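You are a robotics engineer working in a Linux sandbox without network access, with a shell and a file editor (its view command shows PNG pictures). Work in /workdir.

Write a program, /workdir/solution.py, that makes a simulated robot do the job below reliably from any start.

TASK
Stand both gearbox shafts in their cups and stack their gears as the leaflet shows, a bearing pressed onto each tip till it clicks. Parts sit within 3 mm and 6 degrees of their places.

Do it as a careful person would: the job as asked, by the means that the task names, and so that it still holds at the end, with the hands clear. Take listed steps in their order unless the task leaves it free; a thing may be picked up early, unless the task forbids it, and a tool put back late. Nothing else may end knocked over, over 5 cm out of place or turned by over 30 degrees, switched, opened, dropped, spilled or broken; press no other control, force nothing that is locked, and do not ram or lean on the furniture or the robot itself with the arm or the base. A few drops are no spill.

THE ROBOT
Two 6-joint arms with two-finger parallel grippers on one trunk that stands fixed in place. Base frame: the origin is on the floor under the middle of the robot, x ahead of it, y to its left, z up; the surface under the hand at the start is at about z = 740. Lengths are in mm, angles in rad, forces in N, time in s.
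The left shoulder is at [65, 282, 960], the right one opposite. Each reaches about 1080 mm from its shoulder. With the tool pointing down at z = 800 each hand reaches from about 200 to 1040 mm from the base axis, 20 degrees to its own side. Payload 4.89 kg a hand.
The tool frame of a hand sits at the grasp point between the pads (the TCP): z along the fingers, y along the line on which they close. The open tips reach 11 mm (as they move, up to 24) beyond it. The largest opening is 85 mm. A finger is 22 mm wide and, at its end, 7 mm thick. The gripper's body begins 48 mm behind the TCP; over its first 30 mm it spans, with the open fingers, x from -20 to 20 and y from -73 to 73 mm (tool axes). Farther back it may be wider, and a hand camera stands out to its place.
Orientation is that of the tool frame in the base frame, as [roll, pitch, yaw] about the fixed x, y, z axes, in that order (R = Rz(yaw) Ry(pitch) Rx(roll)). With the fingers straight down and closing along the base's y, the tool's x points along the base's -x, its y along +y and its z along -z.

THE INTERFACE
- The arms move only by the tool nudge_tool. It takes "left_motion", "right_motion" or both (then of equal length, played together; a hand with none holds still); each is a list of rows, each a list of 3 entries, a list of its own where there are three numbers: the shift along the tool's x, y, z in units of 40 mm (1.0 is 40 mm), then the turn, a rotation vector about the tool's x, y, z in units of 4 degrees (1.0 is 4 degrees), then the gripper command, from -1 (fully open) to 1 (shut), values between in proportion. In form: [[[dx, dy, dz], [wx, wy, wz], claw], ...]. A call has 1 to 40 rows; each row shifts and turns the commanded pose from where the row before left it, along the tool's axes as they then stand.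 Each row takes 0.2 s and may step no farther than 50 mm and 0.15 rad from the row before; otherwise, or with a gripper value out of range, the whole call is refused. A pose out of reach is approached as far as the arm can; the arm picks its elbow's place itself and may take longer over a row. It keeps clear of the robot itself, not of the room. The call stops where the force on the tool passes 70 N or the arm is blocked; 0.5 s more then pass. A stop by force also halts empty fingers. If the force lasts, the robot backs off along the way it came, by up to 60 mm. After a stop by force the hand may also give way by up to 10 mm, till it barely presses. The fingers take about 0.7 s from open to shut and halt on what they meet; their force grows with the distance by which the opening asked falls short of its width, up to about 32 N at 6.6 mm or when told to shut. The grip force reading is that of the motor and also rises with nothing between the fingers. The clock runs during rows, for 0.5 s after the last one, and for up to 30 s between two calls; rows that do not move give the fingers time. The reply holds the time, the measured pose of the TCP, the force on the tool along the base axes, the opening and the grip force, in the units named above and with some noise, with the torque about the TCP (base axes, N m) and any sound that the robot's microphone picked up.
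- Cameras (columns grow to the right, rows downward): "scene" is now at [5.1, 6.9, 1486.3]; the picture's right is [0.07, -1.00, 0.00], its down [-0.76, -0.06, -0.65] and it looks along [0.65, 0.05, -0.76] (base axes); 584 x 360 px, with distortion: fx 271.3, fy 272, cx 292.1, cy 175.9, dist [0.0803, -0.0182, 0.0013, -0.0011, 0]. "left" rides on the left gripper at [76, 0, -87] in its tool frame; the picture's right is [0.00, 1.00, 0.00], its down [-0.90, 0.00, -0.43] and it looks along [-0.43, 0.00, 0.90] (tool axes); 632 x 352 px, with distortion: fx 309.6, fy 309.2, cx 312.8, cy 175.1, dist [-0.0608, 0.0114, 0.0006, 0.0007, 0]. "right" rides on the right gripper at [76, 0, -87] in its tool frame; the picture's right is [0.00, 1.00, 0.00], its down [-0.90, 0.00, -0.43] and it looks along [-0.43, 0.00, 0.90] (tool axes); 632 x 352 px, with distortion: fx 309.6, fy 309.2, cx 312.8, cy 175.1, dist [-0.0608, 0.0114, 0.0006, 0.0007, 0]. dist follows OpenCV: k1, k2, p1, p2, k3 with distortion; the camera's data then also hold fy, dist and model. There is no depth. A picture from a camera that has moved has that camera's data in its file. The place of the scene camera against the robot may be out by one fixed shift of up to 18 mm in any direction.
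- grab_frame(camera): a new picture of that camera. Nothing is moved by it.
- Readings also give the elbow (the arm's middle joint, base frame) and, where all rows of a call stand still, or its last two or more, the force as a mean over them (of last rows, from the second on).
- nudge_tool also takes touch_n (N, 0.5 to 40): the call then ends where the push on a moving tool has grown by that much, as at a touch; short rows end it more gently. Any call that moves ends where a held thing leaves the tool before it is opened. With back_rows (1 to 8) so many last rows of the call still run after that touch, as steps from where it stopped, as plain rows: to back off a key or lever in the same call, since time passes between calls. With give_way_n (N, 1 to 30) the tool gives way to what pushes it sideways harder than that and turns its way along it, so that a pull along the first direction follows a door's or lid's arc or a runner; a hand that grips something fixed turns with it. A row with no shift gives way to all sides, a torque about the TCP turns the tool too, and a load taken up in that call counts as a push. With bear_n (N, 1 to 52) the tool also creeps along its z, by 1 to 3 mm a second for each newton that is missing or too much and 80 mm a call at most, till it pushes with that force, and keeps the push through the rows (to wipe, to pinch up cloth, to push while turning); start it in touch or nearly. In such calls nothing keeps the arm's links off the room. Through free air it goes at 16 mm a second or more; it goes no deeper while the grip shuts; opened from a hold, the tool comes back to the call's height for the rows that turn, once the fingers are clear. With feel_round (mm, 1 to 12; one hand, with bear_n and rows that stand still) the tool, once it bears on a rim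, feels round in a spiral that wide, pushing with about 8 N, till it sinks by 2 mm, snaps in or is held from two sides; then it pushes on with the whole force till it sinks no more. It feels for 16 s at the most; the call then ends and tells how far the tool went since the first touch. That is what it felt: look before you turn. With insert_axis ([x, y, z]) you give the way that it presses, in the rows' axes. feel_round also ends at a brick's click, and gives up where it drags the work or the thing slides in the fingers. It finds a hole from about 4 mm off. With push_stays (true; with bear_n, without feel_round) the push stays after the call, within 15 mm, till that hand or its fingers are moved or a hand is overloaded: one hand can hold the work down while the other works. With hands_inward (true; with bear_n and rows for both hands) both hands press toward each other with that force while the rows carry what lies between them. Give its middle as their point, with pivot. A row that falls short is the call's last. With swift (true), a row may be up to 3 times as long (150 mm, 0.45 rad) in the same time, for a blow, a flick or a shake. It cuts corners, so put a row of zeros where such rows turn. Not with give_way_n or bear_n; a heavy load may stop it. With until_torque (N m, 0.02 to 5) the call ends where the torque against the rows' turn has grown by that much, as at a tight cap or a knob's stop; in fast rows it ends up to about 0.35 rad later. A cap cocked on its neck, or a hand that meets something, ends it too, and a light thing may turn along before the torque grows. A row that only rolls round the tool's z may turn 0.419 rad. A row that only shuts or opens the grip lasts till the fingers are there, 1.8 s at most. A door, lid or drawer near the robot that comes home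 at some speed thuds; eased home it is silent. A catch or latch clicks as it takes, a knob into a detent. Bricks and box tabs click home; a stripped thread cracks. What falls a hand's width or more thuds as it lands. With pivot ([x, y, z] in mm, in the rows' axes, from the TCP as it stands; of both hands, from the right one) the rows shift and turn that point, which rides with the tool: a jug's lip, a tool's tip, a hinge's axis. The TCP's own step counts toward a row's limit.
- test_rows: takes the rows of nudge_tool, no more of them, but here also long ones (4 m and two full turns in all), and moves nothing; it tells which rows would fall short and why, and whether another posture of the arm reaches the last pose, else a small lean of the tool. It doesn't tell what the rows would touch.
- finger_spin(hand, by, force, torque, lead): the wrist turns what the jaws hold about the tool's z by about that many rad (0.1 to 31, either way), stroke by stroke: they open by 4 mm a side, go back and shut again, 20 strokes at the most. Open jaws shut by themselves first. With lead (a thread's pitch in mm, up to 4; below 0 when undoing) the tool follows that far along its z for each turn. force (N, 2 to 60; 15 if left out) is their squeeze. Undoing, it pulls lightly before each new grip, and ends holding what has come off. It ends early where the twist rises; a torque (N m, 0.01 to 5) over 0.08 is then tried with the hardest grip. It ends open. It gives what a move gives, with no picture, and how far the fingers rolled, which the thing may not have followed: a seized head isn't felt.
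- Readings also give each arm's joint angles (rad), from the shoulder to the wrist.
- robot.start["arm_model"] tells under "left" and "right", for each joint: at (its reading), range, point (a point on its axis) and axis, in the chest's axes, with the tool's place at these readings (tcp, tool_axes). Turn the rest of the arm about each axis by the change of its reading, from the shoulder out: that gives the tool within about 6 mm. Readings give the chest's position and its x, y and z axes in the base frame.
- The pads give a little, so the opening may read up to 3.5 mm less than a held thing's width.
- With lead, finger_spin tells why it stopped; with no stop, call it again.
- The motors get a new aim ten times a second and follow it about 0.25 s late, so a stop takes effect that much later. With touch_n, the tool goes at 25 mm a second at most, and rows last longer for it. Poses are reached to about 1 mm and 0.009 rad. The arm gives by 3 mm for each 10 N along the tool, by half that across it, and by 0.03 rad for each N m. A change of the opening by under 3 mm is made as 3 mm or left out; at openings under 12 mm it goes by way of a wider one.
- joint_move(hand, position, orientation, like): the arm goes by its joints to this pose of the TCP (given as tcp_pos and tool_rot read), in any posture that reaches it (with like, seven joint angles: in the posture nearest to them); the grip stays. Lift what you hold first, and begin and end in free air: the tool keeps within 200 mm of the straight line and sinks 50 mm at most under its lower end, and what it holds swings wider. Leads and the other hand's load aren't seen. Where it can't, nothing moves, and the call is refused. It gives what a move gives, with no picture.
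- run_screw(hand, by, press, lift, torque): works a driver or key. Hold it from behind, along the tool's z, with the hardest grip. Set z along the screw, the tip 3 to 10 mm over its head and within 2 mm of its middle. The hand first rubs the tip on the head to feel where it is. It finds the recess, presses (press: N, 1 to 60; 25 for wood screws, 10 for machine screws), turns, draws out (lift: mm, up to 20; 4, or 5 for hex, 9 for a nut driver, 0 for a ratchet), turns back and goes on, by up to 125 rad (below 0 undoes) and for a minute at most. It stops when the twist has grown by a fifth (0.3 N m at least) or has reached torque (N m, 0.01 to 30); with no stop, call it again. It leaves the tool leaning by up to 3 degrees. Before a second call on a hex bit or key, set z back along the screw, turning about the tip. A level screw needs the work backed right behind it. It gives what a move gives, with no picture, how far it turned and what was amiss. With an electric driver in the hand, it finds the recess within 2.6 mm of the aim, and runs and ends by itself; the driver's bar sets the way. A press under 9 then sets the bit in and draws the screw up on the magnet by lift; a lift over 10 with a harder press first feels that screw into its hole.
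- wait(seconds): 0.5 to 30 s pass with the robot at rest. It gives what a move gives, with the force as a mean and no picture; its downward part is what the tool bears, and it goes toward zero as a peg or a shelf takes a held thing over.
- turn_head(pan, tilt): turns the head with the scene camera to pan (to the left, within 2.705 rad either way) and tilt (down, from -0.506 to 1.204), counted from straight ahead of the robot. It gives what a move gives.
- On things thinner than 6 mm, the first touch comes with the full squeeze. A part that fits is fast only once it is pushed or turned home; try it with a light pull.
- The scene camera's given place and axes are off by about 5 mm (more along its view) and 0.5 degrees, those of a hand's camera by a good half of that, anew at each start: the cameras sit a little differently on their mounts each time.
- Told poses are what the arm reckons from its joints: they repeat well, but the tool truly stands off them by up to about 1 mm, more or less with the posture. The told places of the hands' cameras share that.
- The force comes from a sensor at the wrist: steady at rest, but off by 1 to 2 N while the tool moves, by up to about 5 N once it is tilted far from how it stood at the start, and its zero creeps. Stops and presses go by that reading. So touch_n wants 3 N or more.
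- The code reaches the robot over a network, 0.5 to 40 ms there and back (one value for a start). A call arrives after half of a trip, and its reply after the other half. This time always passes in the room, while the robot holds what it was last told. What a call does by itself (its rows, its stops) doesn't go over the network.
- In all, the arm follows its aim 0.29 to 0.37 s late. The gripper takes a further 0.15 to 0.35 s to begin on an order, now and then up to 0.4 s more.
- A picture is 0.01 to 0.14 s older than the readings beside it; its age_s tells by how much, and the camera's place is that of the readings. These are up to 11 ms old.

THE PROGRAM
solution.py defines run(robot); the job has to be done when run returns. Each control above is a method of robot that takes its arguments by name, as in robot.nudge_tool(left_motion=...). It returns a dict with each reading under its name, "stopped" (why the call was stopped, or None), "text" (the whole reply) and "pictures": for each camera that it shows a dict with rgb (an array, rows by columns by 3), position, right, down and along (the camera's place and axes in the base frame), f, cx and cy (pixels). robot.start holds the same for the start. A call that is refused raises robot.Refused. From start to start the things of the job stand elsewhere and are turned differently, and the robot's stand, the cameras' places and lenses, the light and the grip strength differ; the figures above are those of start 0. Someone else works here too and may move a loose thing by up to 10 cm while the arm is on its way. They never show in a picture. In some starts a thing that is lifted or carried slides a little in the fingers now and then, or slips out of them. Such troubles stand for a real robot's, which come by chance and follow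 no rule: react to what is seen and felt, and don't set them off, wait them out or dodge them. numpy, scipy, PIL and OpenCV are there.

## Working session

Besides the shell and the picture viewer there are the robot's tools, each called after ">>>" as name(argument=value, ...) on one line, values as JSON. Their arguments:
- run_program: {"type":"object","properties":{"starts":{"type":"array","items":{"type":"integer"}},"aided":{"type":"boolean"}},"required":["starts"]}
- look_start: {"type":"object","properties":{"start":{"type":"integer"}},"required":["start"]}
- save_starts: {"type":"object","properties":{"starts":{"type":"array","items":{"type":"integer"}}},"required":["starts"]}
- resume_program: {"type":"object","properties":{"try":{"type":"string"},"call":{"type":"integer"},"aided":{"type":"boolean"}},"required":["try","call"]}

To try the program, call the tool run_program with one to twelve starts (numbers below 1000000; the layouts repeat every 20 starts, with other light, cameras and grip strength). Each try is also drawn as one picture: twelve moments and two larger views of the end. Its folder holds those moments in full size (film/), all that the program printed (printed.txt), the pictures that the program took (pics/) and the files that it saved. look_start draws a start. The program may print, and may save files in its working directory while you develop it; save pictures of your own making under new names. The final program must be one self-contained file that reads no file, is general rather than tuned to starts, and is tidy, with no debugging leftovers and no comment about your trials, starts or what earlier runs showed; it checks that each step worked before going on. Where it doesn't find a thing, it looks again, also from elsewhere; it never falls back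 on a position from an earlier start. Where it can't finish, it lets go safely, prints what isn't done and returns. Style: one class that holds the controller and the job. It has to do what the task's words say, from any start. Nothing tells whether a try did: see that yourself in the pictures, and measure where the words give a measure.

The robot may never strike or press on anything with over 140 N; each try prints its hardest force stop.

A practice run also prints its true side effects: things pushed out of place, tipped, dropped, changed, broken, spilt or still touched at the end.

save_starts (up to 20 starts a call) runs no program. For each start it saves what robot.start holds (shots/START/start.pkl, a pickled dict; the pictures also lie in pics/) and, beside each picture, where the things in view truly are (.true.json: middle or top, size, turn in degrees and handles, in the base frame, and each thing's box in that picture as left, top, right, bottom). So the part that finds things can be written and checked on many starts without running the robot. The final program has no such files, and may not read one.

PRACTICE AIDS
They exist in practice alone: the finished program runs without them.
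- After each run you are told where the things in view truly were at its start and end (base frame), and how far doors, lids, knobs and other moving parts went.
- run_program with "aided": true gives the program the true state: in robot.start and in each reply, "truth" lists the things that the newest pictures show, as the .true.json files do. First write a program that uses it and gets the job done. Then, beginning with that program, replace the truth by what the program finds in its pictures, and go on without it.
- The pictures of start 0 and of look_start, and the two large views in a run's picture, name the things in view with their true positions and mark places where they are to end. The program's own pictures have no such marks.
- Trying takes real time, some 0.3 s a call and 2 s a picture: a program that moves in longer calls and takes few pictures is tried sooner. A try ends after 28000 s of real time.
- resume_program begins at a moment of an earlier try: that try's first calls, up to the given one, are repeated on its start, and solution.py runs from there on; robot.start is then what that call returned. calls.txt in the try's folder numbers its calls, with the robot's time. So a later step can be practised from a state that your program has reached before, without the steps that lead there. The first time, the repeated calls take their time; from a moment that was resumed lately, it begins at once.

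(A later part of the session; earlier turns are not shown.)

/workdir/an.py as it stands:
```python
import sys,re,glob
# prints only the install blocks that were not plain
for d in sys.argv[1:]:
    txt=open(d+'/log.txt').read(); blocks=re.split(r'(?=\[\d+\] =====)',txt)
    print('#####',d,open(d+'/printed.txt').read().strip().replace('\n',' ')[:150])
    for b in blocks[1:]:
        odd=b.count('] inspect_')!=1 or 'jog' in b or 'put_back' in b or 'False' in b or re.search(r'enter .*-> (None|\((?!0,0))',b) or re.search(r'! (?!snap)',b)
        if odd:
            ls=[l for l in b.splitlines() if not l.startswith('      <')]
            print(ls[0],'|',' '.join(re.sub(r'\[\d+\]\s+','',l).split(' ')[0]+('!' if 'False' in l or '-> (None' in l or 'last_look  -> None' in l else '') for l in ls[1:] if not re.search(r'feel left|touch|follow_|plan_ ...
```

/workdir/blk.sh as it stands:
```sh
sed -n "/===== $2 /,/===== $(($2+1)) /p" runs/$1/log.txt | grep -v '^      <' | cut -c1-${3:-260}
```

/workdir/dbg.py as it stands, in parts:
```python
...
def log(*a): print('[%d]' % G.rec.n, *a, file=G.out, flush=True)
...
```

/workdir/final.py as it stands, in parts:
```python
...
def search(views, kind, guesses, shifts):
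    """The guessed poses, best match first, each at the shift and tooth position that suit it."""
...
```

View /workdir/v/a.png

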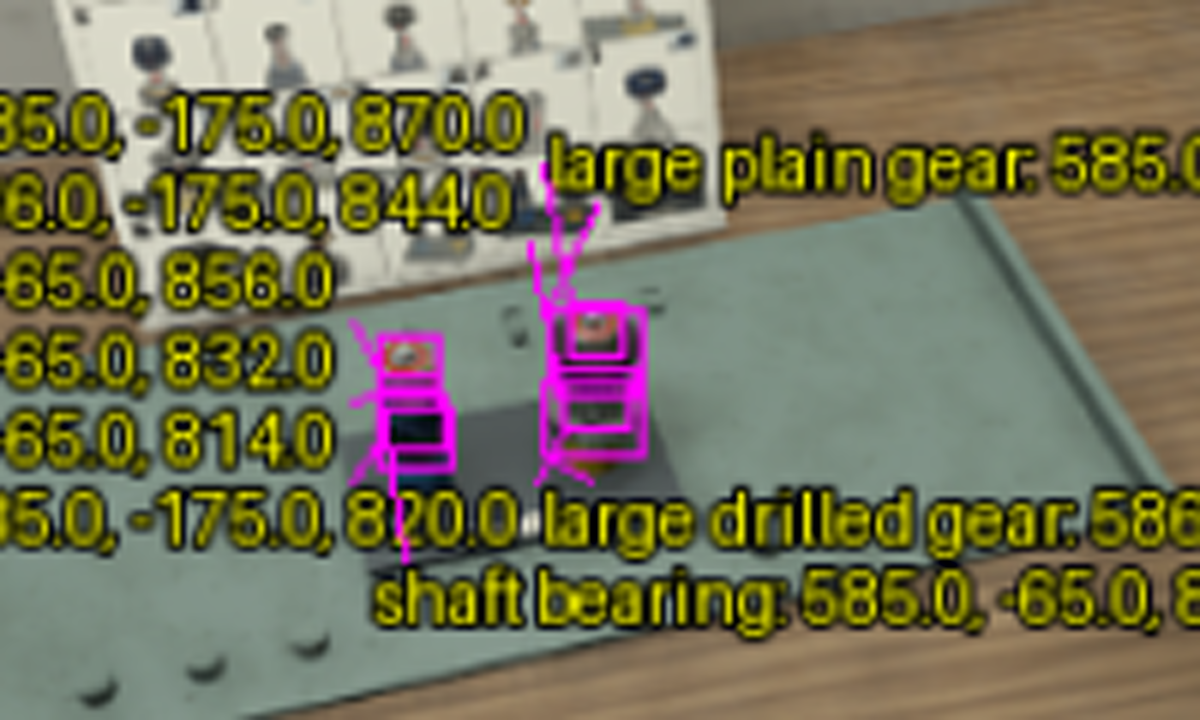

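>>> run_program(starts=[50,51,52,55,56,57,58,59,1016,20438,377004,812346], aided=false)

```text
start 50: the program ran to its end; ended at 1033 s after 641 calls; force stops 0; side effects: none; picture: runs/029_start50/film.png
truly, at the start (base frame, mm): pinion shaft middle [814.0, 112.0, 762.0], turned 160.0 degrees; flanged shaft middle [816.0, -52.0, 763.0], turned 147.0 degrees; thrust washer middle [595.0, 170.0, 764.0], turned -90.0 degrees; drilled gear middle [680.0, 169.0, 755.0], turned -96.0 degrees; thrust washer middle [595.0, 230.0, 764.0], turned -90.0 degrees; necked gear middle [670.0, 270.0, 759.0], turned -90.0 degrees; shaft collar middle [584.0, 320.0, 753.0], turned 28.0 degrees; small gear middle [685.0, 326.0, 755.0], turned 88.0 degrees; thrust washer middle [595.0, 290.0, 764.0], turned -90.0 degrees; gear bush middle [591.0, -242.0, 755.0], turned 95.0 degrees; large drilled gear middle [689.0, -122.0, 755.0], turned -73.0 degrees; thrust washer middle [595.0, -110.0, 764.0], turned -90.0 degrees; necked gear middle [670.0, -225.0, 759.0], turned -90.0 degrees; shaft collar middle [550.0, -16.0, 750.0], turned 172.0 degrees; plain gear middle [781.0, -292.0, 755.0], turned 35.0 degrees; large plain gear middle [800.0, -219.0, 755.0], turned -3.0 degrees
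truly, at the end (base frame, mm): pinion shaft middle [685.0, 85.0, 822.0], turned 178.0 degrees; flanged shaft middle [685.0, -25.0, 822.0], turned 1.0 degrees; thrust washer middle [685.0, 85.0, 863.0], turned -90.0 degrees; drilled gear middle [685.0, 85.0, 814.0], turned -158.0 degrees; necked gear middle [685.0, 85.0, 832.0], turned -65.0 degrees; shaft collar middle [685.0, 85.0, 846.0], turned 72.0 degrees; small gear middle [685.0, 85.0, 856.0], turned 120.0 degrees; large drilled gear middle [686.0, -25.0, 802.0], turned -102.0 degrees; thrust washer middle [685.0, -25.0, 863.0], turned -90.0 degrees; necked gear middle [685.0, -25.0, 820.0], turned -63.0 degrees; plain gear middle [685.0, -25.0, 844.0], turned 3.0 degrees; large plain gear middle [685.0, -25.0, 856.0], turned -1.0 degrees; shaft bearing middle [685.0, 85.0, 870.0], turned 148.0 degrees; shaft bearing middle [685.0, -25.0, 870.0], turned -92.0 degrees; yellow cloth middle [654.0, -628.0, 760.0], its own corners [[721.0, -530.0, 741.0], [649.0, -591.0, 741.0], [516.0, -629.0, 741.0], [756.0, -703.0, 741.0]], 32% lying open
Both shafts are built and both bearings have clicked.
cpu 57 rss 210

start 51: the program ran to its end; ended at 1049 s after 613 calls; force stops 0; side effects: none; picture: runs/029_start51/film.png
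truly, at the start (base frame, mm): pinion shaft middle [814.0, 12.0, 762.0], turned 160.0 degrees; flanged shaft middle [816.0, -151.0, 763.0], turned 147.0 degrees; thrust washer middle [595.0, 70.0, 764.0], turned -90.0 degrees; drilled gear middle [643.0, 76.0, 755.0], turned -2.0 degrees; thrust washer middle [595.0, 130.0, 764.0], turned -90.0 degrees; necked gear middle [701.0, 195.0, 759.0], turned -178.0 degrees; shaft collar middle [510.0, 62.0, 744.0], turned 112.0 degrees; small gear middle [668.0, 290.0, 755.0], turned -174.0 degrees; thrust washer middle [595.0, 190.0, 764.0], turned -90.0 degrees; gear bush middle [545.0, -405.0, 750.0], turned 105.0 degrees; large drilled gear middle [670.0, -240.0, 755.0], turned -90.0 degrees; thrust washer middle [595.0, -210.0, 764.0], turned -90.0 degrees; necked gear middle [830.0, -389.0, 759.0], turned -152.0 degrees; shaft collar middle [486.0, -159.0, 744.0], turned 40.0 degrees; plain gear middle [670.0, -400.0, 755.0], turned -90.0 degrees; large plain gear middle [701.0, -317.0, 755.0], turned -66.0 degrees
truly, at the end (base frame, mm): pinion shaft middle [685.0, -15.0, 822.0], turned 178.0 degrees; flanged shaft middle [685.0, -125.0, 822.0], turned 0.0 degrees; drilled gear middle [685.0, -15.0, 814.0], turned -2.0 degrees; thrust washer middle [685.0, -15.0, 863.0], turned -90.0 degrees; necked gear middle [685.0, -15.0, 832.0], turned -179.0 degrees; shaft collar middle [685.0, -15.0, 846.0], turned 112.0 degrees; small gear middle [685.0, -15.0, 856.0], turned 117.0 degrees; large drilled gear middle [685.0, -125.0, 802.0], turned -91.0 degrees; thrust washer middle [685.0, -125.0, 863.0], turned -90.0 degrees; necked gear middle [685.0, -125.0, 820.0], turned -123.0 degrees; shaft collar middle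 [685.0, -125.0, 834.0], turned 39.0 degrees; plain gear middle [686.0, -125.0, 844.0], turned -58.0 degrees; large plain gear middle [686.0, -125.0, 856.0], turned -61.0 degrees; shaft bearing middle [685.0, -15.0, 870.0], turned 161.0 degrees; shaft bearing middle [685.0, -125.0, 870.0], turned 53.0 degrees; yellow cloth middle [654.0, -727.0, 760.0], its own corners [[722.0, -629.0, 741.0], [650.0, -691.0, 741.0], [516.0, -729.0, 741.0], [756.0, -803.0, 741.0]], 32% lying open
Both shafts are built and both bearings have clicked.
cpu 57 rss 209

start 52: the program ran to its end; ended at 1107 s after 655 calls; force stops 0; side effects: none; picture: runs/029_start52/film.png
truly, at the start (base frame, mm): pinion shaft middle [714.0, -38.0, 762.0], turned 160.0 degrees; flanged shaft middle [716.0, -202.0, 763.0], turned 147.0 degrees; thrust washer middle [495.0, 20.0, 764.0], turned -90.0 degrees; drilled gear middle [467.0, -13.0, 755.0], turned 86.0 degrees; thrust washer middle [495.0, 80.0, 764.0], turned -90.0 degrees; necked gear middle [581.0, 57.0, 759.0], turned 79.0 degrees; shaft collar middle [384.0, 171.0, 744.0], turned -4.0 degrees; small gear middle [570.0, 195.0, 755.0], turned -90.0 degrees; thrust washer middle [495.0, 140.0, 764.0], turned -90.0 degrees; gear bush middle [558.0, -339.0, 755.0], turned 34.0 degrees; large drilled gear middle [638.0, -275.0, 755.0], turned -91.0 degrees; thrust washer middle [495.0, -260.0, 764.0], turned -90.0 degrees; necked gear middle [625.0, -386.0, 759.0], turned 169.0 degrees; shaft collar middle [448.0, -417.0, 750.0], turned -51.0 degrees; plain gear middle [570.0, -450.0, 755.0], turned -90.0 degrees; large plain gear middle [721.0, -426.0, 755.0], turned 61.0 degrees
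truly, at the end (base frame, mm): pinion shaft middle [585.0, -65.0, 822.0], turned 176.0 degrees; flanged shaft middle [585.0, -175.0, 822.0], turned -3.0 degrees; drilled gear middle [585.0, -65.0, 814.0], turned 85.0 degrees; thrust washer middle [585.0, -65.0, 863.0], turned -90.0 degrees; necked gear middle [585.0, -65.0, 832.0], turned 59.0 degrees; shaft collar middle [585.0, -65.0, 846.0], turned -4.0 degrees; small gear middle [585.0, -65.0, 856.0], turned -64.0 degrees; large drilled gear middle [585.0, -176.0, 802.0], turned -91.0 degrees; thrust washer middle [585.0, -175.0, 863.0], turned -91.0 degrees; necked gear middle [585.0, -175.0, 820.0], turned 175.0 degrees; plain gear middle [585.0, -175.0, 844.0], turned -126.0 degrees; large plain gear middle [585.0, -175.0, 856.0], turned 61.0 degrees; shaft bearing middle [585.0, -65.0, 870.0], turned -143.0 degrees; shaft bearing middle [585.0, -175.0, 870.0], turned 142.0 degrees; yellow cloth middle [554.0, -778.0, 760.0], its own corners [[621.0, -680.0, 741.0], [549.0, -741.0, 741.0], [416.0, -779.0, 741.0], [656.0, -853.0, 741.0]], 32% lying open
Both shafts are built and both bearings have clicked.
cpu 62 rss 211

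start 55: the program ran to its end; ended at 1022 s after 647 calls; force stops 0; side effects: none; picture: runs/029_start55/film.png
truly, at the start (base frame, mm): pinion shaft middle [714.0, 12.0, 762.0], turned 160.0 degrees; flanged shaft middle [716.0, -152.0, 763.0], turned 147.0 degrees; thrust washer middle [495.0, 70.0, 764.0], turned -90.0 degrees; drilled gear middle [570.0, 90.0, 755.0], turned -90.0 degrees; thrust washer middle [495.0, 130.0, 764.0], turned -90.0 degrees; necked gear middle [585.0, 179.0, 759.0], turned 5.0 degrees; shaft collar middle [479.0, 346.0, 744.0], turned -44.0 degrees; small gear middle [592.0, 284.0, 755.0], turned -93.0 degrees; thrust washer middle [495.0, 190.0, 764.0], turned -90.0 degrees; gear bush middle [405.0, -326.0, 746.0], turned 172.0 degrees; large drilled gear middle [570.0, -240.0, 755.0], turned -90.0 degrees; thrust washer middle [495.0, -210.0, 764.0], turned -90.0 degrees; necked gear middle [728.0, -374.0, 759.0], turned -144.0 degrees; shaft collar middle [457.0, -135.0, 753.0], turned 89.0 degrees; plain gear middle [568.0, -354.0, 755.0], turned 105.0 degrees; large plain gear middle [697.0, -266.0, 755.0], turned -50.0 degrees
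truly, at the end (base frame, mm): pinion shaft middle [585.0, -15.0, 822.0], turned 179.0 degrees; flanged shaft middle [585.0, -125.0, 822.0], turned 0.0 degrees; thrust washer middle [585.0, -15.0, 863.0], turned -90.0 degrees; drilled gear middle [585.0, -15.0, 814.0], turned -90.0 degrees; necked gear middle [585.0, -15.0, 832.0], turned 2.0 degrees; shaft collar middle [585.0, -15.0, 846.0], turned -103.0 degrees; small gear middle [585.0, -15.0, 856.0], turned 175.0 degrees; large drilled gear middle [584.0, -125.0, 802.0], turned -91.0 degrees; thrust washer middle [585.0, -125.0, 863.0], turned -90.0 degrees; necked gear middle [585.0, -125.0, 820.0], turned -121.0 degrees; plain gear middle [585.0, -125.0, 844.0], turned 119.0 degrees; large plain gear middle [585.0, -125.0, 856.0], turned -61.0 degrees; shaft bearing middle [585.0, -15.0, 870.0], turned 134.0 degrees; shaft bearing middle [585.0, -125.0, 870.0], turned -90.0 degrees; yellow cloth middle [554.0, -728.0, 760.0], its own corners [[621.0, -630.0, 741.0], [549.0, -691.0, 741.0], [416.0, -729.0, 741.0], [656.0, -803.0, 741.0]], 32% lying open
Both shafts are built and both bearings have clicked.
cpu 54 rss 213

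start 56: the program ran to its end; ended at 1099 s after 660 calls; force stops 0; side effects: none; picture: runs/029_start56/film.png
truly, at the start (base frame, mm): pinion shaft middle [764.0, -38.0, 762.0], turned 160.0 degrees; flanged shaft middle [766.0, -202.0, 763.0], turned 147.0 degrees; thrust washer middle [545.0, 20.0, 764.0], turned -90.0 degrees; drilled gear middle [620.0, 40.0, 755.0], turned -90.0 degrees; thrust washer middle [545.0, 80.0, 764.0], turned -90.0 degrees; necked gear middle [620.0, 120.0, 759.0], turned -90.0 degrees; shaft collar middle [501.0, 73.0, 751.0], turned 13.0 degrees; small gear middle [620.0, 195.0, 755.0], turned -90.0 degrees; thrust washer middle [545.0, 140.0, 764.0], turned -90.0 degrees; gear bush middle [519.0, -210.0, 755.0], turned -50.0 degrees; large drilled gear middle [623.0, -369.0, 755.0], turned 39.0 degrees; thrust washer middle [545.0, -260.0, 764.0], turned -90.0 degrees; necked gear middle [784.0, -419.0, 759.0], turned -48.0 degrees; shaft collar middle [534.0, -346.0, 753.0], turned 12.0 degrees; plain gear middle [701.0, -271.0, 755.0], turned -25.0 degrees; large plain gear middle [705.0, -350.0, 755.0], turned -90.0 degrees
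truly, at the end (base frame, mm): pinion shaft middle [635.0, -65.0, 822.0], turned 178.0 degrees; flanged shaft middle [635.0, -175.0, 822.0], turned -1.0 degrees; drilled gear middle [635.0, -65.0, 814.0], turned -91.0 degrees; necked gear middle [635.0, -65.0, 832.0], turned -64.0 degrees; shaft collar middle [635.0, -65.0, 846.0], turned 8.0 degrees; small gear middle [635.0, -65.0, 856.0], turned -59.0 degrees; thrust washer middle [635.0, -65.0, 863.0], turned -90.0 degrees; large drilled gear middle [636.0, -175.0, 802.0], turned 60.0 degrees; thrust washer middle [635.0, -175.0, 863.0], turned -90.0 degrees; necked gear middle [635.0, -175.0, 820.0], turned -58.0 degrees; plain gear middle [635.0, -175.0, 844.0], turned -3.0 degrees; large plain gear middle [635.0, -175.0, 856.0], turned -57.0 degrees; shaft bearing middle [635.0, -65.0, 870.0], turned -12.0 degrees; shaft bearing middle [635.0, -175.0, 870.0], turned 74.0 degrees; yellow cloth middle [604.0, -778.0, 760.0], its own corners [[671.0, -680.0, 741.0], [599.0, -741.0, 741.0], [466.0, -779.0, 741.0], [706.0, -853.0, 741.0]], 32% lying open
Both shafts are built and both bearings have clicked.
cpu 59 rss 213

start 57: the program ran to its end; ended at 1068 s after 657 calls; force stops 0; side effects: none; picture: runs/029_start57/film.png
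truly, at the start (base frame, mm): pinion shaft middle [816.0, 112.0, 762.0], turned 20.0 degrees; flanged shaft middle [816.0, -52.0, 763.0], turned 148.0 degrees; thrust washer middle [595.0, 170.0, 764.0], turned -90.0 degrees; drilled gear middle [670.0, 190.0, 755.0], turned -90.0 degrees; thrust washer middle [595.0, 230.0, 764.0], turned -90.0 degrees; necked gear middle [698.0, 269.0, 759.0], turned 84.0 degrees; shaft collar middle [523.0, 426.0, 744.0], turned -170.0 degrees; small gear middle [681.0, 387.0, 755.0], turned 27.0 degrees; thrust washer middle [595.0, 290.0, 764.0], turned -90.0 degrees; gear bush middle [466.0, -223.0, 746.0], turned 117.0 degrees; large drilled gear middle [670.0, -140.0, 755.0], turned -90.0 degrees; thrust washer middle [595.0, -110.0, 764.0], turned -90.0 degrees; necked gear middle [670.0, -225.0, 759.0], turned -90.0 degrees; shaft collar middle [567.0, -80.0, 753.0], turned 162.0 degrees; plain gear middle [670.0, -300.0, 755.0], turned -90.0 degrees; large plain gear middle [744.0, -143.0, 755.0], turned -4.0 degrees
truly, at the end (base frame, mm): pinion shaft middle [685.0, 85.0, 822.0], turned 180.0 degrees; flanged shaft middle [685.0, -25.0, 822.0], turned -2.0 degrees; thrust washer middle [685.0, 85.0, 863.0], turned -91.0 degrees; drilled gear middle [685.0, 85.0, 814.0], turned -91.0 degrees; necked gear middle [685.0, 85.0, 832.0], turned 119.0 degrees; shaft collar middle [685.0, 85.0, 846.0], turned -171.0 degrees; small gear middle [685.0, 85.0, 856.0], turned -61.0 degrees; large drilled gear middle [686.0, -25.0, 802.0], turned -92.0 degrees; necked gear middle [685.0, -25.0, 820.0], turned -64.0 degrees; plain gear middle [685.0, -25.0, 844.0], turned -58.0 degrees; large plain gear middle [685.0, -25.0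, 856.0], turned -5.0 degrees; thrust washer middle [685.0, -25.0, 863.0], turned -90.0 degrees; shaft bearing middle [685.0, 85.0, 870.0], turned -22.0 degrees; shaft bearing middle [685.0, -25.0, 870.0], turned -25.0 degrees; yellow cloth middle [654.0, -628.0, 760.0], its own corners [[721.0, -530.0, 741.0], [649.0, -591.0, 741.0], [516.0, -629.0, 741.0], [756.0, -703.0, 741.0]], 32% lying open
Both shafts are built and both bearings have clicked.
cpu 58 rss 210

start 58: the program ran to its end; ended at 1131 s after 666 calls; force stops 0; side effects: none; picture: runs/029_start58/film.png
truly, at the start (base frame, mm): pinion shaft middle [814.0, -38.0, 762.0], turned 160.0 degrees; flanged shaft middle [816.0, -201.0, 763.0], turned 147.0 degrees; thrust washer middle [595.0, 20.0, 764.0], turned -90.0 degrees; drilled gear middle [670.0, 40.0, 755.0], turned -90.0 degrees; thrust washer middle [595.0, 80.0, 764.0], turned -90.0 degrees; necked gear middle [702.0, 117.0, 759.0], turned 33.0 degrees; shaft collar middle [598.0, 116.0, 753.0], turned -163.0 degrees; small gear middle [690.0, 175.0, 755.0], turned 105.0 degrees; thrust washer middle [595.0, 140.0, 764.0], turned -90.0 degrees; gear bush middle [461.0, -395.0, 746.0], turned -141.0 degrees; large drilled gear middle [670.0, -290.0, 755.0], turned -90.0 degrees; thrust washer middle [595.0, -260.0, 764.0], turned -90.0 degrees; necked gear middle [757.0, -446.0, 759.0], turned -161.0 degrees; shaft collar middle [519.0, -237.0, 744.0], turned -167.0 degrees; plain gear middle [670.0, -450.0, 755.0], turned -90.0 degrees; large plain gear middle [678.0, -377.0, 755.0], turned 170.0 degrees
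truly, at the end (base frame, mm): pinion shaft middle [685.0, -65.0, 822.0], turned 178.0 degrees; flanged shaft middle [685.0, -175.0, 822.0], turned -1.0 degrees; thrust washer middle [685.0, -65.0, 863.0], turned -90.0 degrees; drilled gear middle [685.0, -65.0, 814.0], turned -93.0 degrees; necked gear middle [685.0, -65.0, 832.0], turned 58.0 degrees; shaft collar middle [685.0, -65.0, 846.0], turned -88.0 degrees; small gear middle [685.0, -65.0, 856.0], turned 120.0 degrees; large drilled gear middle [684.0, -174.0, 802.0], turned -96.0 degrees; necked gear middle [685.0, -175.0, 820.0], turned 116.0 degrees; plain gear middle [685.0, -175.0, 844.0], turned -62.0 degrees; large plain gear middle [685.0, -175.0, 856.0], turned -177.0 degrees; thrust washer middle [685.0, -175.0, 863.0], turned -91.0 degrees; shaft bearing middle [685.0, -65.0, 870.0], turned 169.0 degrees; shaft bearing middle [685.0, -175.0, 870.0], turned 17.0 degrees; yellow cloth middle [654.0, -777.0, 760.0], its own corners [[722.0, -679.0, 741.0], [650.0, -741.0, 741.0], [516.0, -779.0, 741.0], [756.0, -853.0, 741.0]], 32% lying open
Both shafts are built and both bearings have clicked.
cpu 59 rss 208

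start 59: the program ran to its end; ended at 1119 s after 695 calls; force stops 0; side effects: none; picture: runs/029_start59/film.png
truly, at the start (base frame, mm): pinion shaft middle [764.0, 112.0, 762.0], turned 160.0 degrees; flanged shaft middle [766.0, -52.0, 763.0], turned 147.0 degrees; thrust washer middle [545.0, 170.0, 764.0], turned -90.0 degrees; drilled gear middle [620.0, 190.0, 755.0], turned -90.0 degrees; thrust washer middle [545.0, 230.0, 764.0], turned -90.0 degrees; necked gear middle [620.0, 270.0, 759.0], turned -90.0 degrees; shaft collar middle [454.0, 257.0, 744.0], turned 179.0 degrees; small gear middle [633.0, 322.0, 755.0], turned -2.0 degrees; thrust washer middle [545.0, 290.0, 764.0], turned -90.0 degrees; gear bush middle [540.0, -329.0, 755.0], turned -94.0 degrees; large drilled gear middle [620.0, -140.0, 755.0], turned -90.0 degrees; thrust washer middle [545.0, -110.0, 764.0], turned -90.0 degrees; necked gear middle [770.0, -201.0, 759.0], turned 98.0 degrees; shaft collar middle [447.0, -182.0, 744.0], turned -172.0 degrees; plain gear middle [704.0, -130.0, 755.0], turned 156.0 degrees; large plain gear middle [753.0, -306.0, 755.0], turned -77.0 degrees
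truly, at the end (base frame, mm): pinion shaft middle [635.0, 85.0, 822.0], turned 173.0 degrees; flanged shaft middle [635.0, -25.0, 822.0], turned 0.0 degrees; thrust washer middle [635.0, 84.0, 863.0], turned -90.0 degrees; drilled gear middle [635.0, 85.0, 814.0], turned -91.0 degrees; necked gear middle [635.0, 85.0, 832.0], turned -126.0 degrees; shaft collar middle [635.0, 85.0, 846.0], turned -179.0 degrees; small gear middle [635.0, 85.0, 856.0], turned -4.0 degrees; large drilled gear middle [635.0, -25.0, 802.0], turned -90.0 degrees; thrust washer middle [635.0, -25.0, 863.0], turned -90.0 degrees; necked gear middle [635.0, -25.0, 820.0], turned 63.0 degrees; plain gear middle [635.0, -25.0, 844.0], turned 178.0 degrees; large plain gear middle [635.0, -25.0, 856.0], turned -124.0 degrees; shaft bearing middle [635.0, 85.0, 870.0], turned 15.0 degrees; shaft bearing middle [635.0, -25.0, 870.0], turned -2.0 degrees; yellow cloth middle [604.0, -628.0, 760.0], its own corners [[671.0, -530.0, 741.0], [599.0, -591.0, 741.0], [466.0, -629.0, 741.0], [706.0, -703.0, 741.0]], 32% lying open
Both shafts are built and both bearings have clicked.
cpu 56 rss 214

start 1016: the program ran to its end; ended at 1057 s after 628 calls; force stops 0; side effects: none; picture: runs/029_start1016/film.png
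truly, at the start (base frame, mm): pinion shaft middle [764.0, -38.0, 762.0], turned 160.0 degrees; flanged shaft middle [766.0, -202.0, 763.0], turned 147.0 degrees; thrust washer middle [545.0, 20.0, 764.0], turned -90.0 degrees; drilled gear middle [620.0, 40.0, 755.0], turned -90.0 degrees; thrust washer middle [545.0, 80.0, 764.0], turned -90.0 degrees; necked gear middle [620.0, 120.0, 759.0], turned -90.0 degrees; shaft collar middle [501.0, 73.0, 751.0], turned 13.0 degrees; small gear middle [620.0, 195.0, 755.0], turned -90.0 degrees; thrust washer middle [545.0, 140.0, 764.0], turned -90.0 degrees; gear bush middle [519.0, -210.0, 755.0], turned -50.0 degrees; large drilled gear middle [623.0, -369.0, 755.0], turned 39.0 degrees; thrust washer middle [545.0, -260.0, 764.0], turned -90.0 degrees; necked gear middle [784.0, -419.0, 759.0], turned -48.0 degrees; shaft collar middle [534.0, -346.0, 753.0], turned 12.0 degrees; plain gear middle [701.0, -271.0, 755.0], turned -25.0 degrees; large plain gear middle [705.0, -350.0, 755.0], turned -90.0 degrees
truly, at the end (base frame, mm): pinion shaft middle [635.0, -65.0, 822.0], turned 178.0 degrees; flanged shaft middle [635.0, -175.0, 822.0], turned 1.0 degrees; drilled gear middle [635.0, -65.0, 814.0], turned -91.0 degrees; necked gear middle [635.0, -65.0, 832.0], turned -64.0 degrees; shaft collar middle [635.0, -65.0, 846.0], turned 9.0 degrees; small gear middle [635.0, -65.0, 856.0], turned -59.0 degrees; thrust washer middle [635.0, -65.0, 863.0], turned -90.0 degrees; large drilled gear middle [634.0, -175.0, 802.0], turned 37.0 degrees; thrust washer middle [635.0, -175.0, 863.0], turned -90.0 degrees; necked gear middle [635.0, -175.0, 820.0], turned -59.0 degrees; plain gear middle [635.0, -175.0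, 844.0], turned -4.0 degrees; large plain gear middle [635.0, -175.0, 856.0], turned -55.0 degrees; shaft bearing middle [635.0, -65.0, 870.0], turned -6.0 degrees; shaft bearing middle [635.0, -175.0, 870.0], turned 75.0 degrees; yellow cloth middle [604.0, -778.0, 760.0], its own corners [[671.0, -680.0, 741.0], [599.0, -741.0, 741.0], [466.0, -779.0, 741.0], [706.0, -853.0, 741.0]], 32% lying open
Both shafts are built and both bearings have clicked.
cpu 68 rss 221

start 20438: the program ran to its end; ended at 1197 s after 784 calls; force stops 0; side effects: none; picture: runs/029_start20438/film.png
truly, at the start (base frame, mm): pinion shaft middle [814.0, -38.0, 762.0], turned 160.0 degrees; flanged shaft middle [816.0, -201.0, 763.0], turned 147.0 degrees; thrust washer middle [595.0, 20.0, 764.0], turned -90.0 degrees; drilled gear middle [670.0, 40.0, 755.0], turned -90.0 degrees; thrust washer middle [595.0, 80.0, 764.0], turned -90.0 degrees; necked gear middle [702.0, 117.0, 759.0], turned 33.0 degrees; shaft collar middle [598.0, 116.0, 753.0], turned -163.0 degrees; small gear middle [690.0, 175.0, 755.0], turned 105.0 degrees; thrust washer middle [595.0, 140.0, 764.0], turned -90.0 degrees; gear bush middle [461.0, -395.0, 746.0], turned -141.0 degrees; large drilled gear middle [670.0, -290.0, 755.0], turned -90.0 degrees; thrust washer middle [595.0, -260.0, 764.0], turned -90.0 degrees; necked gear middle [757.0, -446.0, 759.0], turned -161.0 degrees; shaft collar middle [519.0, -237.0, 744.0], turned -167.0 degrees; plain gear middle [670.0, -450.0, 755.0], turned -90.0 degrees; large plain gear middle [678.0, -377.0, 755.0], turned 170.0 degrees
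truly, at the end (base frame, mm): pinion shaft middle [685.0, -65.0, 822.0], turned 177.0 degrees; flanged shaft middle [685.0, -175.0, 822.0], turned -1.0 degrees; thrust washer middle [685.0, -65.0, 863.0], turned -91.0 degrees; drilled gear middle [685.0, -65.0, 814.0], turned -91.0 degrees; necked gear middle [685.0, -65.0, 832.0], turned 56.0 degrees; shaft collar middle [685.0, -65.0, 846.0], turned -85.0 degrees; small gear middle [685.0, -65.0, 856.0], turned 119.0 degrees; large drilled gear middle [686.0, -175.0, 802.0], turned -89.0 degrees; thrust washer middle [685.0, -175.0, 863.0], turned -90.0 degrees; necked gear middle [685.0, -175.0, 820.0], turned -178.0 degrees; plain gear middle [685.0, -175.0, 844.0], turned -63.0 degrees; large plain gear middle [685.0, -175.0, 856.0], turned -177.0 degrees; shaft bearing middle [685.0, -65.0, 870.0], turned 170.0 degrees; shaft bearing middle [685.0, -175.0, 870.0], turned 18.0 degrees; yellow cloth middle [654.0, -777.0, 760.0], its own corners [[722.0, -679.0, 741.0], [650.0, -741.0, 741.0], [516.0, -779.0, 741.0], [756.0, -853.0, 741.0]], 32% lying open
Both shafts are built and both bearings have clicked.
cpu 63 rss 213

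start 377004: the program ran to its end; ended at 1066 s after 632 calls; force stops 0; side effects: none; picture: runs/029_start377004/film.png
truly, at the start (base frame, mm): pinion shaft middle [764.0, 62.0, 762.0], turned 160.0 degrees; flanged shaft middle [766.0, -102.0, 763.0], turned 147.0 degrees; thrust washer middle [545.0, 120.0, 764.0], turned -90.0 degrees; drilled gear middle [597.0, 133.0, 755.0], turned 162.0 degrees; thrust washer middle [545.0, 180.0, 764.0], turned -90.0 degrees; necked gear middle [620.0, 220.0, 759.0], turned -90.0 degrees; shaft collar middle [451.0, 133.0, 744.0], turned -58.0 degrees; small gear middle [620.0, 295.0, 755.0], turned -90.0 degrees; thrust washer middle [545.0, 240.0, 764.0], turned -90.0 degrees; gear bush middle [519.0, -163.0, 755.0], turned 162.0 degrees; large drilled gear middle [620.0, -190.0, 755.0], turned -90.0 degrees; thrust washer middle [545.0, -160.0, 764.0], turned -90.0 degrees; necked gear middle [701.0, -172.0, 759.0], turned -98.0 degrees; shaft collar middle [535.0, 16.0, 753.0], turned 45.0 degrees; plain gear middle [624.0, -369.0, 755.0], turned 176.0 degrees; large plain gear middle [783.0, -212.0, 755.0], turned 62.0 degrees
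truly, at the end (base frame, mm): pinion shaft middle [635.0, 35.0, 822.0], turned 174.0 degrees; flanged shaft middle [635.0, -75.0, 822.0], turned 0.0 degrees; drilled gear middle [635.0, 35.0, 814.0], turned 158.0 degrees; necked gear middle [635.0, 35.0, 832.0], turned -70.0 degrees; shaft collar middle [635.0, 35.0, 846.0], turned -57.0 degrees; small gear middle [635.0, 35.0, 856.0], turned -67.0 degrees; thrust washer middle [635.0, 35.0, 863.0], turned -90.0 degrees; large drilled gear middle [636.0, -75.0, 802.0], turned -90.0 degrees; thrust washer middle [635.0, -75.0, 863.0], turned -91.0 degrees; necked gear middle [636.0, -75.0, 820.0], turned -118.0 degrees; plain gear middle [635.0, -75.0, 844.0], turned 120.0 degrees; large plain gear middle [635.0, -75.0, 856.0], turned 57.0 degrees; shaft bearing middle [635.0, 35.0, 870.0], turned -22.0 degrees; shaft bearing middle [635.0, -75.0, 870.0], turned 84.0 degrees; yellow cloth middle [604.0, -678.0, 760.0], its own corners [[671.0, -580.0, 741.0], [599.0, -641.0, 741.0], [466.0, -679.0, 741.0], [706.0, -753.0, 741.0]], 32% lying open
Both shafts are built and both bearings have clicked.
cpu 62 rss 209

start 812346: the program ran to its end; ended at 1094 s after 688 calls; force stops 0; side effects: none; picture: runs/029_start812346/film.png
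truly, at the start (base frame, mm): pinion shaft middle [714.0, -38.0, 762.0], turned 160.0 degrees; flanged shaft middle [716.0, -202.0, 763.0], turned 147.0 degrees; thrust washer middle [495.0, 20.0, 764.0], turned -90.0 degrees; drilled gear middle [449.0, 0.0, 753.0], turned 152.0 degrees; thrust washer middle [495.0, 80.0, 764.0], turned -90.0 degrees; necked gear middle [577.0, 44.0, 759.0], turned -149.0 degrees; shaft collar middle [413.0, 77.0, 744.0], turned 16.0 degrees; small gear middle [592.0, 194.0, 755.0], turned 146.0 degrees; thrust washer middle [495.0, 140.0, 764.0], turned -90.0 degrees; gear bush middle [378.0, -280.0, 746.0], turned -89.0 degrees; large drilled gear middle [578.0, -337.0, 755.0], turned 164.0 degrees; thrust washer middle [495.0, -260.0, 764.0], turned -90.0 degrees; necked gear middle [720.0, -466.0, 759.0], turned 124.0 degrees; shaft collar middle [381.0, -188.0, 744.0], turned 112.0 degrees; plain gear middle [730.0, -351.0, 755.0], turned -121.0 degrees; large plain gear middle [655.0, -350.0, 755.0], turned -90.0 degrees
truly, at the end (base frame, mm): pinion shaft middle [585.0, -65.0, 822.0], turned 178.0 degrees; flanged shaft middle [585.0, -175.0, 822.0], turned 1.0 degrees; drilled gear middle [585.0, -65.0, 814.0], turned 153.0 degrees; thrust washer middle [585.0, -65.0, 863.0], turned -90.0 degrees; necked gear middle [585.0, -65.0, 832.0], turned -124.0 degrees; shaft collar middle [585.0, -65.0, 846.0], turned 16.0 degrees; small gear middle [585.0, -65.0, 856.0], turned -180.0 degrees; large drilled gear middle [585.0, -175.0, 802.0], turned 164.0 degrees; thrust washer middle [585.0, -175.0, 863.0], turned -95.0 degrees; necked gear middle [585.0, -175.0, 820.0], turned 58.0 degrees; plain gear middle [585.0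, -175.0, 844.0], turned -121.0 degrees; large plain gear middle [585.0, -175.0, 856.0], turned -57.0 degrees; shaft bearing middle [585.0, -65.0, 870.0], turned -167.0 degrees; shaft bearing middle [585.0, -175.0, 870.0], turned -117.0 degrees; yellow cloth middle [554.0, -777.0, 760.0], its own corners [[622.0, -680.0, 741.0], [550.0, -741.0, 741.0], [416.0, -779.0, 741.0], [656.0, -853.0, 741.0]], 32% lying open
Both shafts are built and both bearings have clicked.
cpu 62 rss 209
```

```bash
cd /workdir && python an.py runs/029_* 2>&1 | grep -v '^#####.*clicked. cpu' | cut -c1-260; python an.py runs/029_* | grep -c '^#'; for s in 20438 59 812346; do python an.py runs/029_start$s | cut -c1-60; done
```

```text
[85] ===== 0 pinion shaft t 133.9 | inspect_shaft gauge_shaft last_look pick enter deliver excess
[85] ===== 0 pinion shaft t 128.9 | inspect_shaft gauge_shaft last_look pick enter deliver excess
[146] ===== 1 flanged shaft t 245.6 | inspect_shaft gauge_shaft last_look pick enter deliver excess
[283] ===== 5 blue necked gear t 463.8 | inspect_ring last_look pick ! deliver! notice inspect_ring last_look pick enter pass_shoulder deliver excess
[354] ===== 7 small gear t 565.6 | inspect_ring last_look pick enter pass_shoulder deliver excess jog excess
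[729] ===== 18 bearing t 1114.3 | inspect_ring last_look pick ! deliver! notice inspect_ring last_look pick enter pass_shoulder deliver excess ! press_bearing
[85] ===== 0 pinion shaft t 131.3 | inspect_shaft gauge_shaft last_look pick enter deliver excess
[85] ===== 0 pinion shaft t 136.5 | inspect_shaft gauge_shaft last_look pick enter deliver excess
[437] ===== 12 steel necked gear t 767.3 | inspect_ring last_look! pick! inspect_ring! notice inspect_ring last_look pick enter pass_shoulder deliver excess
[373] ===== 10 large drilled gear t 642.4 | inspect_ring last_look pick enter pass_shoulder deliver excess jog excess
[575] ===== 17 bearing t 971.8 | inspect_ring last_look ! pick deliver! notice inspect_ring last_look pick enter pass_shoulder deliver excess ! press_bearing
[232] ===== 5 blue necked gear t 406.2 | inspect_ring last_look! pick! inspect_ring! notice inspect_ring last_look pick enter pass_shoulder deliver excess
[238] ===== 5 blue necked gear t 433.5 | inspect_ring last_look pick ! deliver! notice inspect_ring last_look pick enter pass_shoulder deliver excess
[441] ===== 12 steel necked gear t 768.4 | inspect_ring last_look pick ! deliver! excess notice inspect_ring last_look pick enter pass_shoulder deliver excess
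[367] ===== 9 bush t 607.6 | inspect_ring last_look! pick! inspect_ring! notice inspect_ring last_look pick enter pass_shoulder deliver excess
[291] ===== 7 small gear t 493.7 | inspect_ring last_look! pick! inspect_ring! notice inspect_ring last_look pick enter pass_shoulder deliver excess
[648] ===== 18 bearing t 1036.3 | inspect_ring last_look pick enter pass_shoulder deliver excess ! press_bearing
12
##### runs/029_start20438 Both shafts are built and both bea
[85] ===== 0 pinion shaft t 128.9 | inspect_shaft gauge_shaf
[146] ===== 1 flanged shaft t 245.6 | inspect_shaft gauge_sh
[283] ===== 5 blue necked gear t 463.8 | inspect_ring last_l
[354] ===== 7 small gear t 565.6 | inspect_ring last_look pi
[729] ===== 18 bearing t 1114.3 | inspect_ring last_look pic
##### runs/029_start59 Both shafts are built and both bearin
[367] ===== 9 bush t 607.6 | inspect_ring last_look! pick! i
##### runs/029_start812346 Both shafts are built and both be
[291] ===== 7 small gear t 493.7 | inspect_ring last_look! p
[648] ===== 18 bearing t 1036.3 | inspect_ring last_look pic
```

```bash
cd /workdir && sh blk.sh 029_start20438 0 150 | tail -22; sh blk.sh 029_start20438 1 150 | tail -12;  sh blk.sh 029_start812346 18 150; grep -h "enter [01] 0 -29" runs/02[489]_*/log.txt | sed 's/.*enter//' | sort | uniq -c
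```

```text
[85] ===== 0 pinion shaft t 128.9
[92] inspect_shaft <pinion shaft [814.4 -38.1 763.6] lean[-93.7   1.3] s0.45> -> (<pinion shaft [814.8 -38.5 764.2] lean[-95.4   0.6] s0.50>,(v,v,v)) 
[92] plan_grasp  -> <yaw 89 lean[-47.    0.3] open 25 room 3.7 cost 1.0 z 777.2>  
[97] touch left [814.8 -41.4 788.5] 28 0 # -> 771.0  
[102] touch left [815.   -0.6 784.6] 28 0 # -> 769.6  
[102] gauge_shaft <pinion shaft [814.8 -38.4 762.5] lean[-92.    0.6] s0.50> <yaw 89 lean[-47.    0.3] open 25 room 3.7 cost 1.0 z 777.2> -> None  
[102] plan_grasp  -> <yaw 89 lean[-47.    0.3] open 25 room 3.3 cost 1.4 z 775.7>  
[107] last_look  -> <pinion shaft [814.8 -36.7 762.4] lean[-92.    0.8] s0.50>  
[109] pick  -> True <pinion shaft [814.4 -37.1 778.4] lean[-91.9   0.7] s0.00> in hand [-1.   0.  19.1] 
[113] follow_load v -> None <pinion shaft [684.9 -64.5 863. ] lean[-0.2 -0.2] s0.00> in hand [-1.1 -0.  18.9] 
[113] follow_stand v -> True [ 685.2 -119.8  793.5] 
[116]       feel left 29.6 h 0.7 F [-2.2, -0.7, -1.5] [0.05, -0.56, 0.12] <pinion shaft [685.  -64.7 853.2] lean[-0.2 -0.4] s0.00> in hand [-1.1 -0.  
[120]       feel left 29.6 h 0.7 F [-1.8, 0.3, -1.9] [-0.05, -0.61, 0.08] <pinion shaft [686.3 -65.2 853.2] lean[-0.1 -0.4] s0.00> in hand [-1.1 -0.  
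[125]       feel left 26.9 h -2.1 F [-2.9, 0.2, -3.3] [0.06, -0.41, 0.11] <pinion shaft [682.7 -64.9 850.4] lean[ 0.1 -0. ] s0.00> in hand [-1.1 -0.  
[129]       feel left 29.7 h 0.8 F [-1.8, 0.2, -1.8] [-0.04, -0.58, 0.07] <pinion shaft [685.2 -63.6 853.3] lean[-0.  -0.2] s0.00> in hand [-1.1 -0.  
[133]       feel left 29.5 h 0.6 F [-1.2, -0.7, -2.0] [0.03, -0.58, 0.13] <pinion shaft [685.4 -66.3 853.1] lean[ 0.1 -0.4] s0.00> in hand [-1.1 -0.  
[137]       feel left 29.8 h 0.9 F [-1.5, -0.5, -1.1] [0.02, -0.54, 0.13] <pinion shaft [688.1 -64.7 853.4] lean[ 0.1 -0.4] s0.00> in hand [-1.1 -0.  
[140] enter 0 0 -29 -> (-2.6,0)  
[140] deliver 0 -> True  
[146] touch left [685.1 -64.8 893.5] 17 0 # -> 880.8  
[146] excess left pinion shaft 0 0 -> -0.7  
[146] ===== 1 flanged shaft t 245.6
[177]       feel left 29.2 h 0.3 F [1.1, -1.8, 4.5] [0.15, 0.36, 0.26] <flanged shaft [ 685.1 -174.7  852.8] lean[ 0.1 -0.3] s0.00> in hand [ 1.  -0. 
[181]       feel left 29.5 h 0.7 F [1.1, -1.8, 4.3] [0.15, 0.4, 0.27] <flanged shaft [ 686.3 -175.1  853.1] lean[-0.  -0.5] s0.00> in hand [ 1.  -0.  
[186]       feel left 27.2 h -1.8 F [-0.3, -1.3, 2.1] [0.17, 0.6, 0.24] <flanged shaft [ 683.3 -175.   850.6] lean[0.1 0.3] s0.00> in hand [ 1.  -0.  
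[190]       feel left 28.6 h -0.4 F [-0.4, -2.5, 3.4] [0.17, 0.5, 0.29] <flanged shaft [ 684.7 -173.7  852.1] lean[0.1 0.2] s0.00> in hand [ 1.  -0.  
[194]       feel left 29.4 h 0.4 F [1.9, -1.8, 3.7] [0.13, 0.32, 0.26] <flanged shaft [ 685.8 -176.   852.9] lean[ 0.1 -0. ] s0.00> in hand [ 1.  -0. 
[198]       feel left 29.7 h 0.7 F [1.6, -1.7, 3.8] [0.12, 0.43, 0.22] <flanged shaft [ 688.1 -174.6  853.2] lean[ 0.1 -0. ] s0.00> in hand [ 1.  -0. 
[202]       feel left 1.6 h -27.8 F [1.9, -1.9, 2.5] [0.19, 0.48, 0.27] <flanged shaft [ 683.6 -174.8  824.7] lean[0.1 0.1] s0.00> in hand [ 1.  -0.  
[202] enter 1 0 -29 -> (-2.6,0)  
[202] deliver 1 -> True  
[208] touch right [ 685.3 -175.   893.5] 17 0 # -> 881.0  
[208] excess right flanged shaft 1 0 -> -0.5  
[208] ===== 2 thrust washer t 338.7
[648] ===== 18 bearing t 1036.3
[655] inspect_ring <bearing [ 642.6 -413.5  753.5] lean[0. 0.] s0.72> -> (<bearing [ 642.8 -413.5  753.3] lean[0. 0.] s0.76>,(v,v,v))  
[655] plan_grasp  -> <yaw 0 lean[ 0. -0.] open 41 room 4.4 cost 3.0 z 774.5>  
[659] last_look  -> <bearing [ 643.  -413.5  753.3] lean[0. 0.] s0.46>  
[661] pick  -> True <bearing [ 642.7 -413.2  769.2] lean[ 0.3 -0. ] s0.00> in hand [ 0.5  0.  21.6] 
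[664] follow_load v -> None <bearing [ 584.6 -173.6  899.6] lean[0.4 0.1] s0.00> in hand [ 0.5  0.1 21.6] 
[664] follow_stand v -> True [ 584.9 -119.9  792.9] 
[667]       feel left 10.9 h 84.9 F [0.7, 0.8, -0.1] [-0.15, 0.08, 0.0] <bearing [ 585.6 -174.8  882.8] lean[0.3 0.1] s0.00> in hand [ 0.5  0.1 21.6]
[671]       feel left 11.2 h 85.2 F [0.3, 1.2, 0.0] [-0.16, 0.09, 0.0] <bearing [ 586.4 -175.   883.1] lean[0.3 0.1] s0.00> in hand [ 0.5  0.1 21.6]
[674] enter 1 88 74 -> (-1.3,0)  
[674] pass_shoulder 1 74 (-1.3,0) -> None  
[674] deliver 1 -> True  
[680] touch right [ 584.9 -174.9  892.9] 22 19.5 # -> 875.9  
[680] excess right bearing 1 0 -> -0.0  
[685] touch right [ 584.9 -174.9  884.9] 16 17 # -> 876.1  
[686]     ! snap stopped in row 11 (right hand): the force on the tool changed by as mu  [583.9, -174.5, 898.8]
[687] press_bearing right 1 -> None  
      2  0 0 -29 -> (-1.3,0)  
      1  0 0 -29 -> (-2.6,0)  
     29  0 0 -29 -> (0,0)  
      1  0 0 -29 -> (0,1.3)  
      3  0 0 -29 -> (1.3,0)  
      1  1 0 -29 -> (-1.3,0)  
      1  1 0 -29 -> (-2.6,0)  
     32  1 0 -29 -> (0,0)  
      1  1 0 -29 -> (1.3,0)  
```

```bash
cd /workdir && python - <<'EOF'
import glob,re,collections
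c=collections.Counter(); m=collections.Counter(); n=0
for d in sorted(glob.glob('runs/01[78]_*')+glob.glob('runs/02[04589]_*')):
    try: txt=open(d+'/log.txt').read()
    except: continue
    n+=1
    for b in re.split(r'(?=\[\d+\] =====)',txt)[1:]:
        name=' '.join(b.split('\n')[0].split()[2:-2])
        if 'DROP' in b or 'FLIP' in b or 'SIDE' in b: continue
        k=len(re.findall(r'left the tool|held thing',b))
        if k: c[name]+=1
        if re.search(r'last_look  -> None',b): m[name]+=1
print(n); print(sorted(c.items(),key=lambda x:int(x[0].split()[0]))); print(sorted(m.items(),key=lambda x:int(x[0].split()[0])))
EOF
grep -h '  ! ' runs/02[89]_*/log.txt | grep -v snap | cut -c1-150
```

```text
73
[('3 drilled gear', 3), ('5 blue necked gear', 4), ('7 small gear', 1), ('8 thrust washer', 1), ('9 bush', 2), ('10 large drilled gear', 2), ('12 steel necked gear', 1), ('13 collar', 4), ('14 plain gear', 1), ('15 large plain gear', 1), ('17 bearing', 3), ('18 bearing', 2)]
[('1 flanged shaft', 1), ('3 drilled gear', 1), ('5 blue necked gear', 5), ('6 collar', 1), ('7 small gear', 2), ('9 bush', 4), ('12 steel necked gear', 3), ('15 large plain gear', 1), ('18 bearing', 1)]
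[351]     ! thud stopped in row 7 (left hand): the held thing left the tool; the comman  [430.6, 6.5, 918.5]
[199]     ! thud stopped in row 7 (left hand): the held thing left the tool; the comman  [587.5, 181.3, 919.6]
[384]     ! None stopped in row 5 (right hand): the held thing left the tool; the comma  [572.3, -101.8, 882.1]
[297]     ! None stopped in row 6 (left hand): the held thing left the tool; the comman  [702.3, 117.4, 915.8]
[744]     ! None stopped in row 6 (right hand): the held thing left the tool; the comma  [822.2, -365.0, 899.2]
[589]     ! None stopped in row 7 (left hand): the held thing left the tool; the comman  [674.9, 165.5, 791.0]
[252]     ! None stopped in row 5 (left hand): the held thing left the tool; the comman  [701.7, 117.6, 893.4]
[456]     ! thud stopped in row 9 (right hand): the held thing left the tool; the comma  [686.2, -175.3, 920.1]
```

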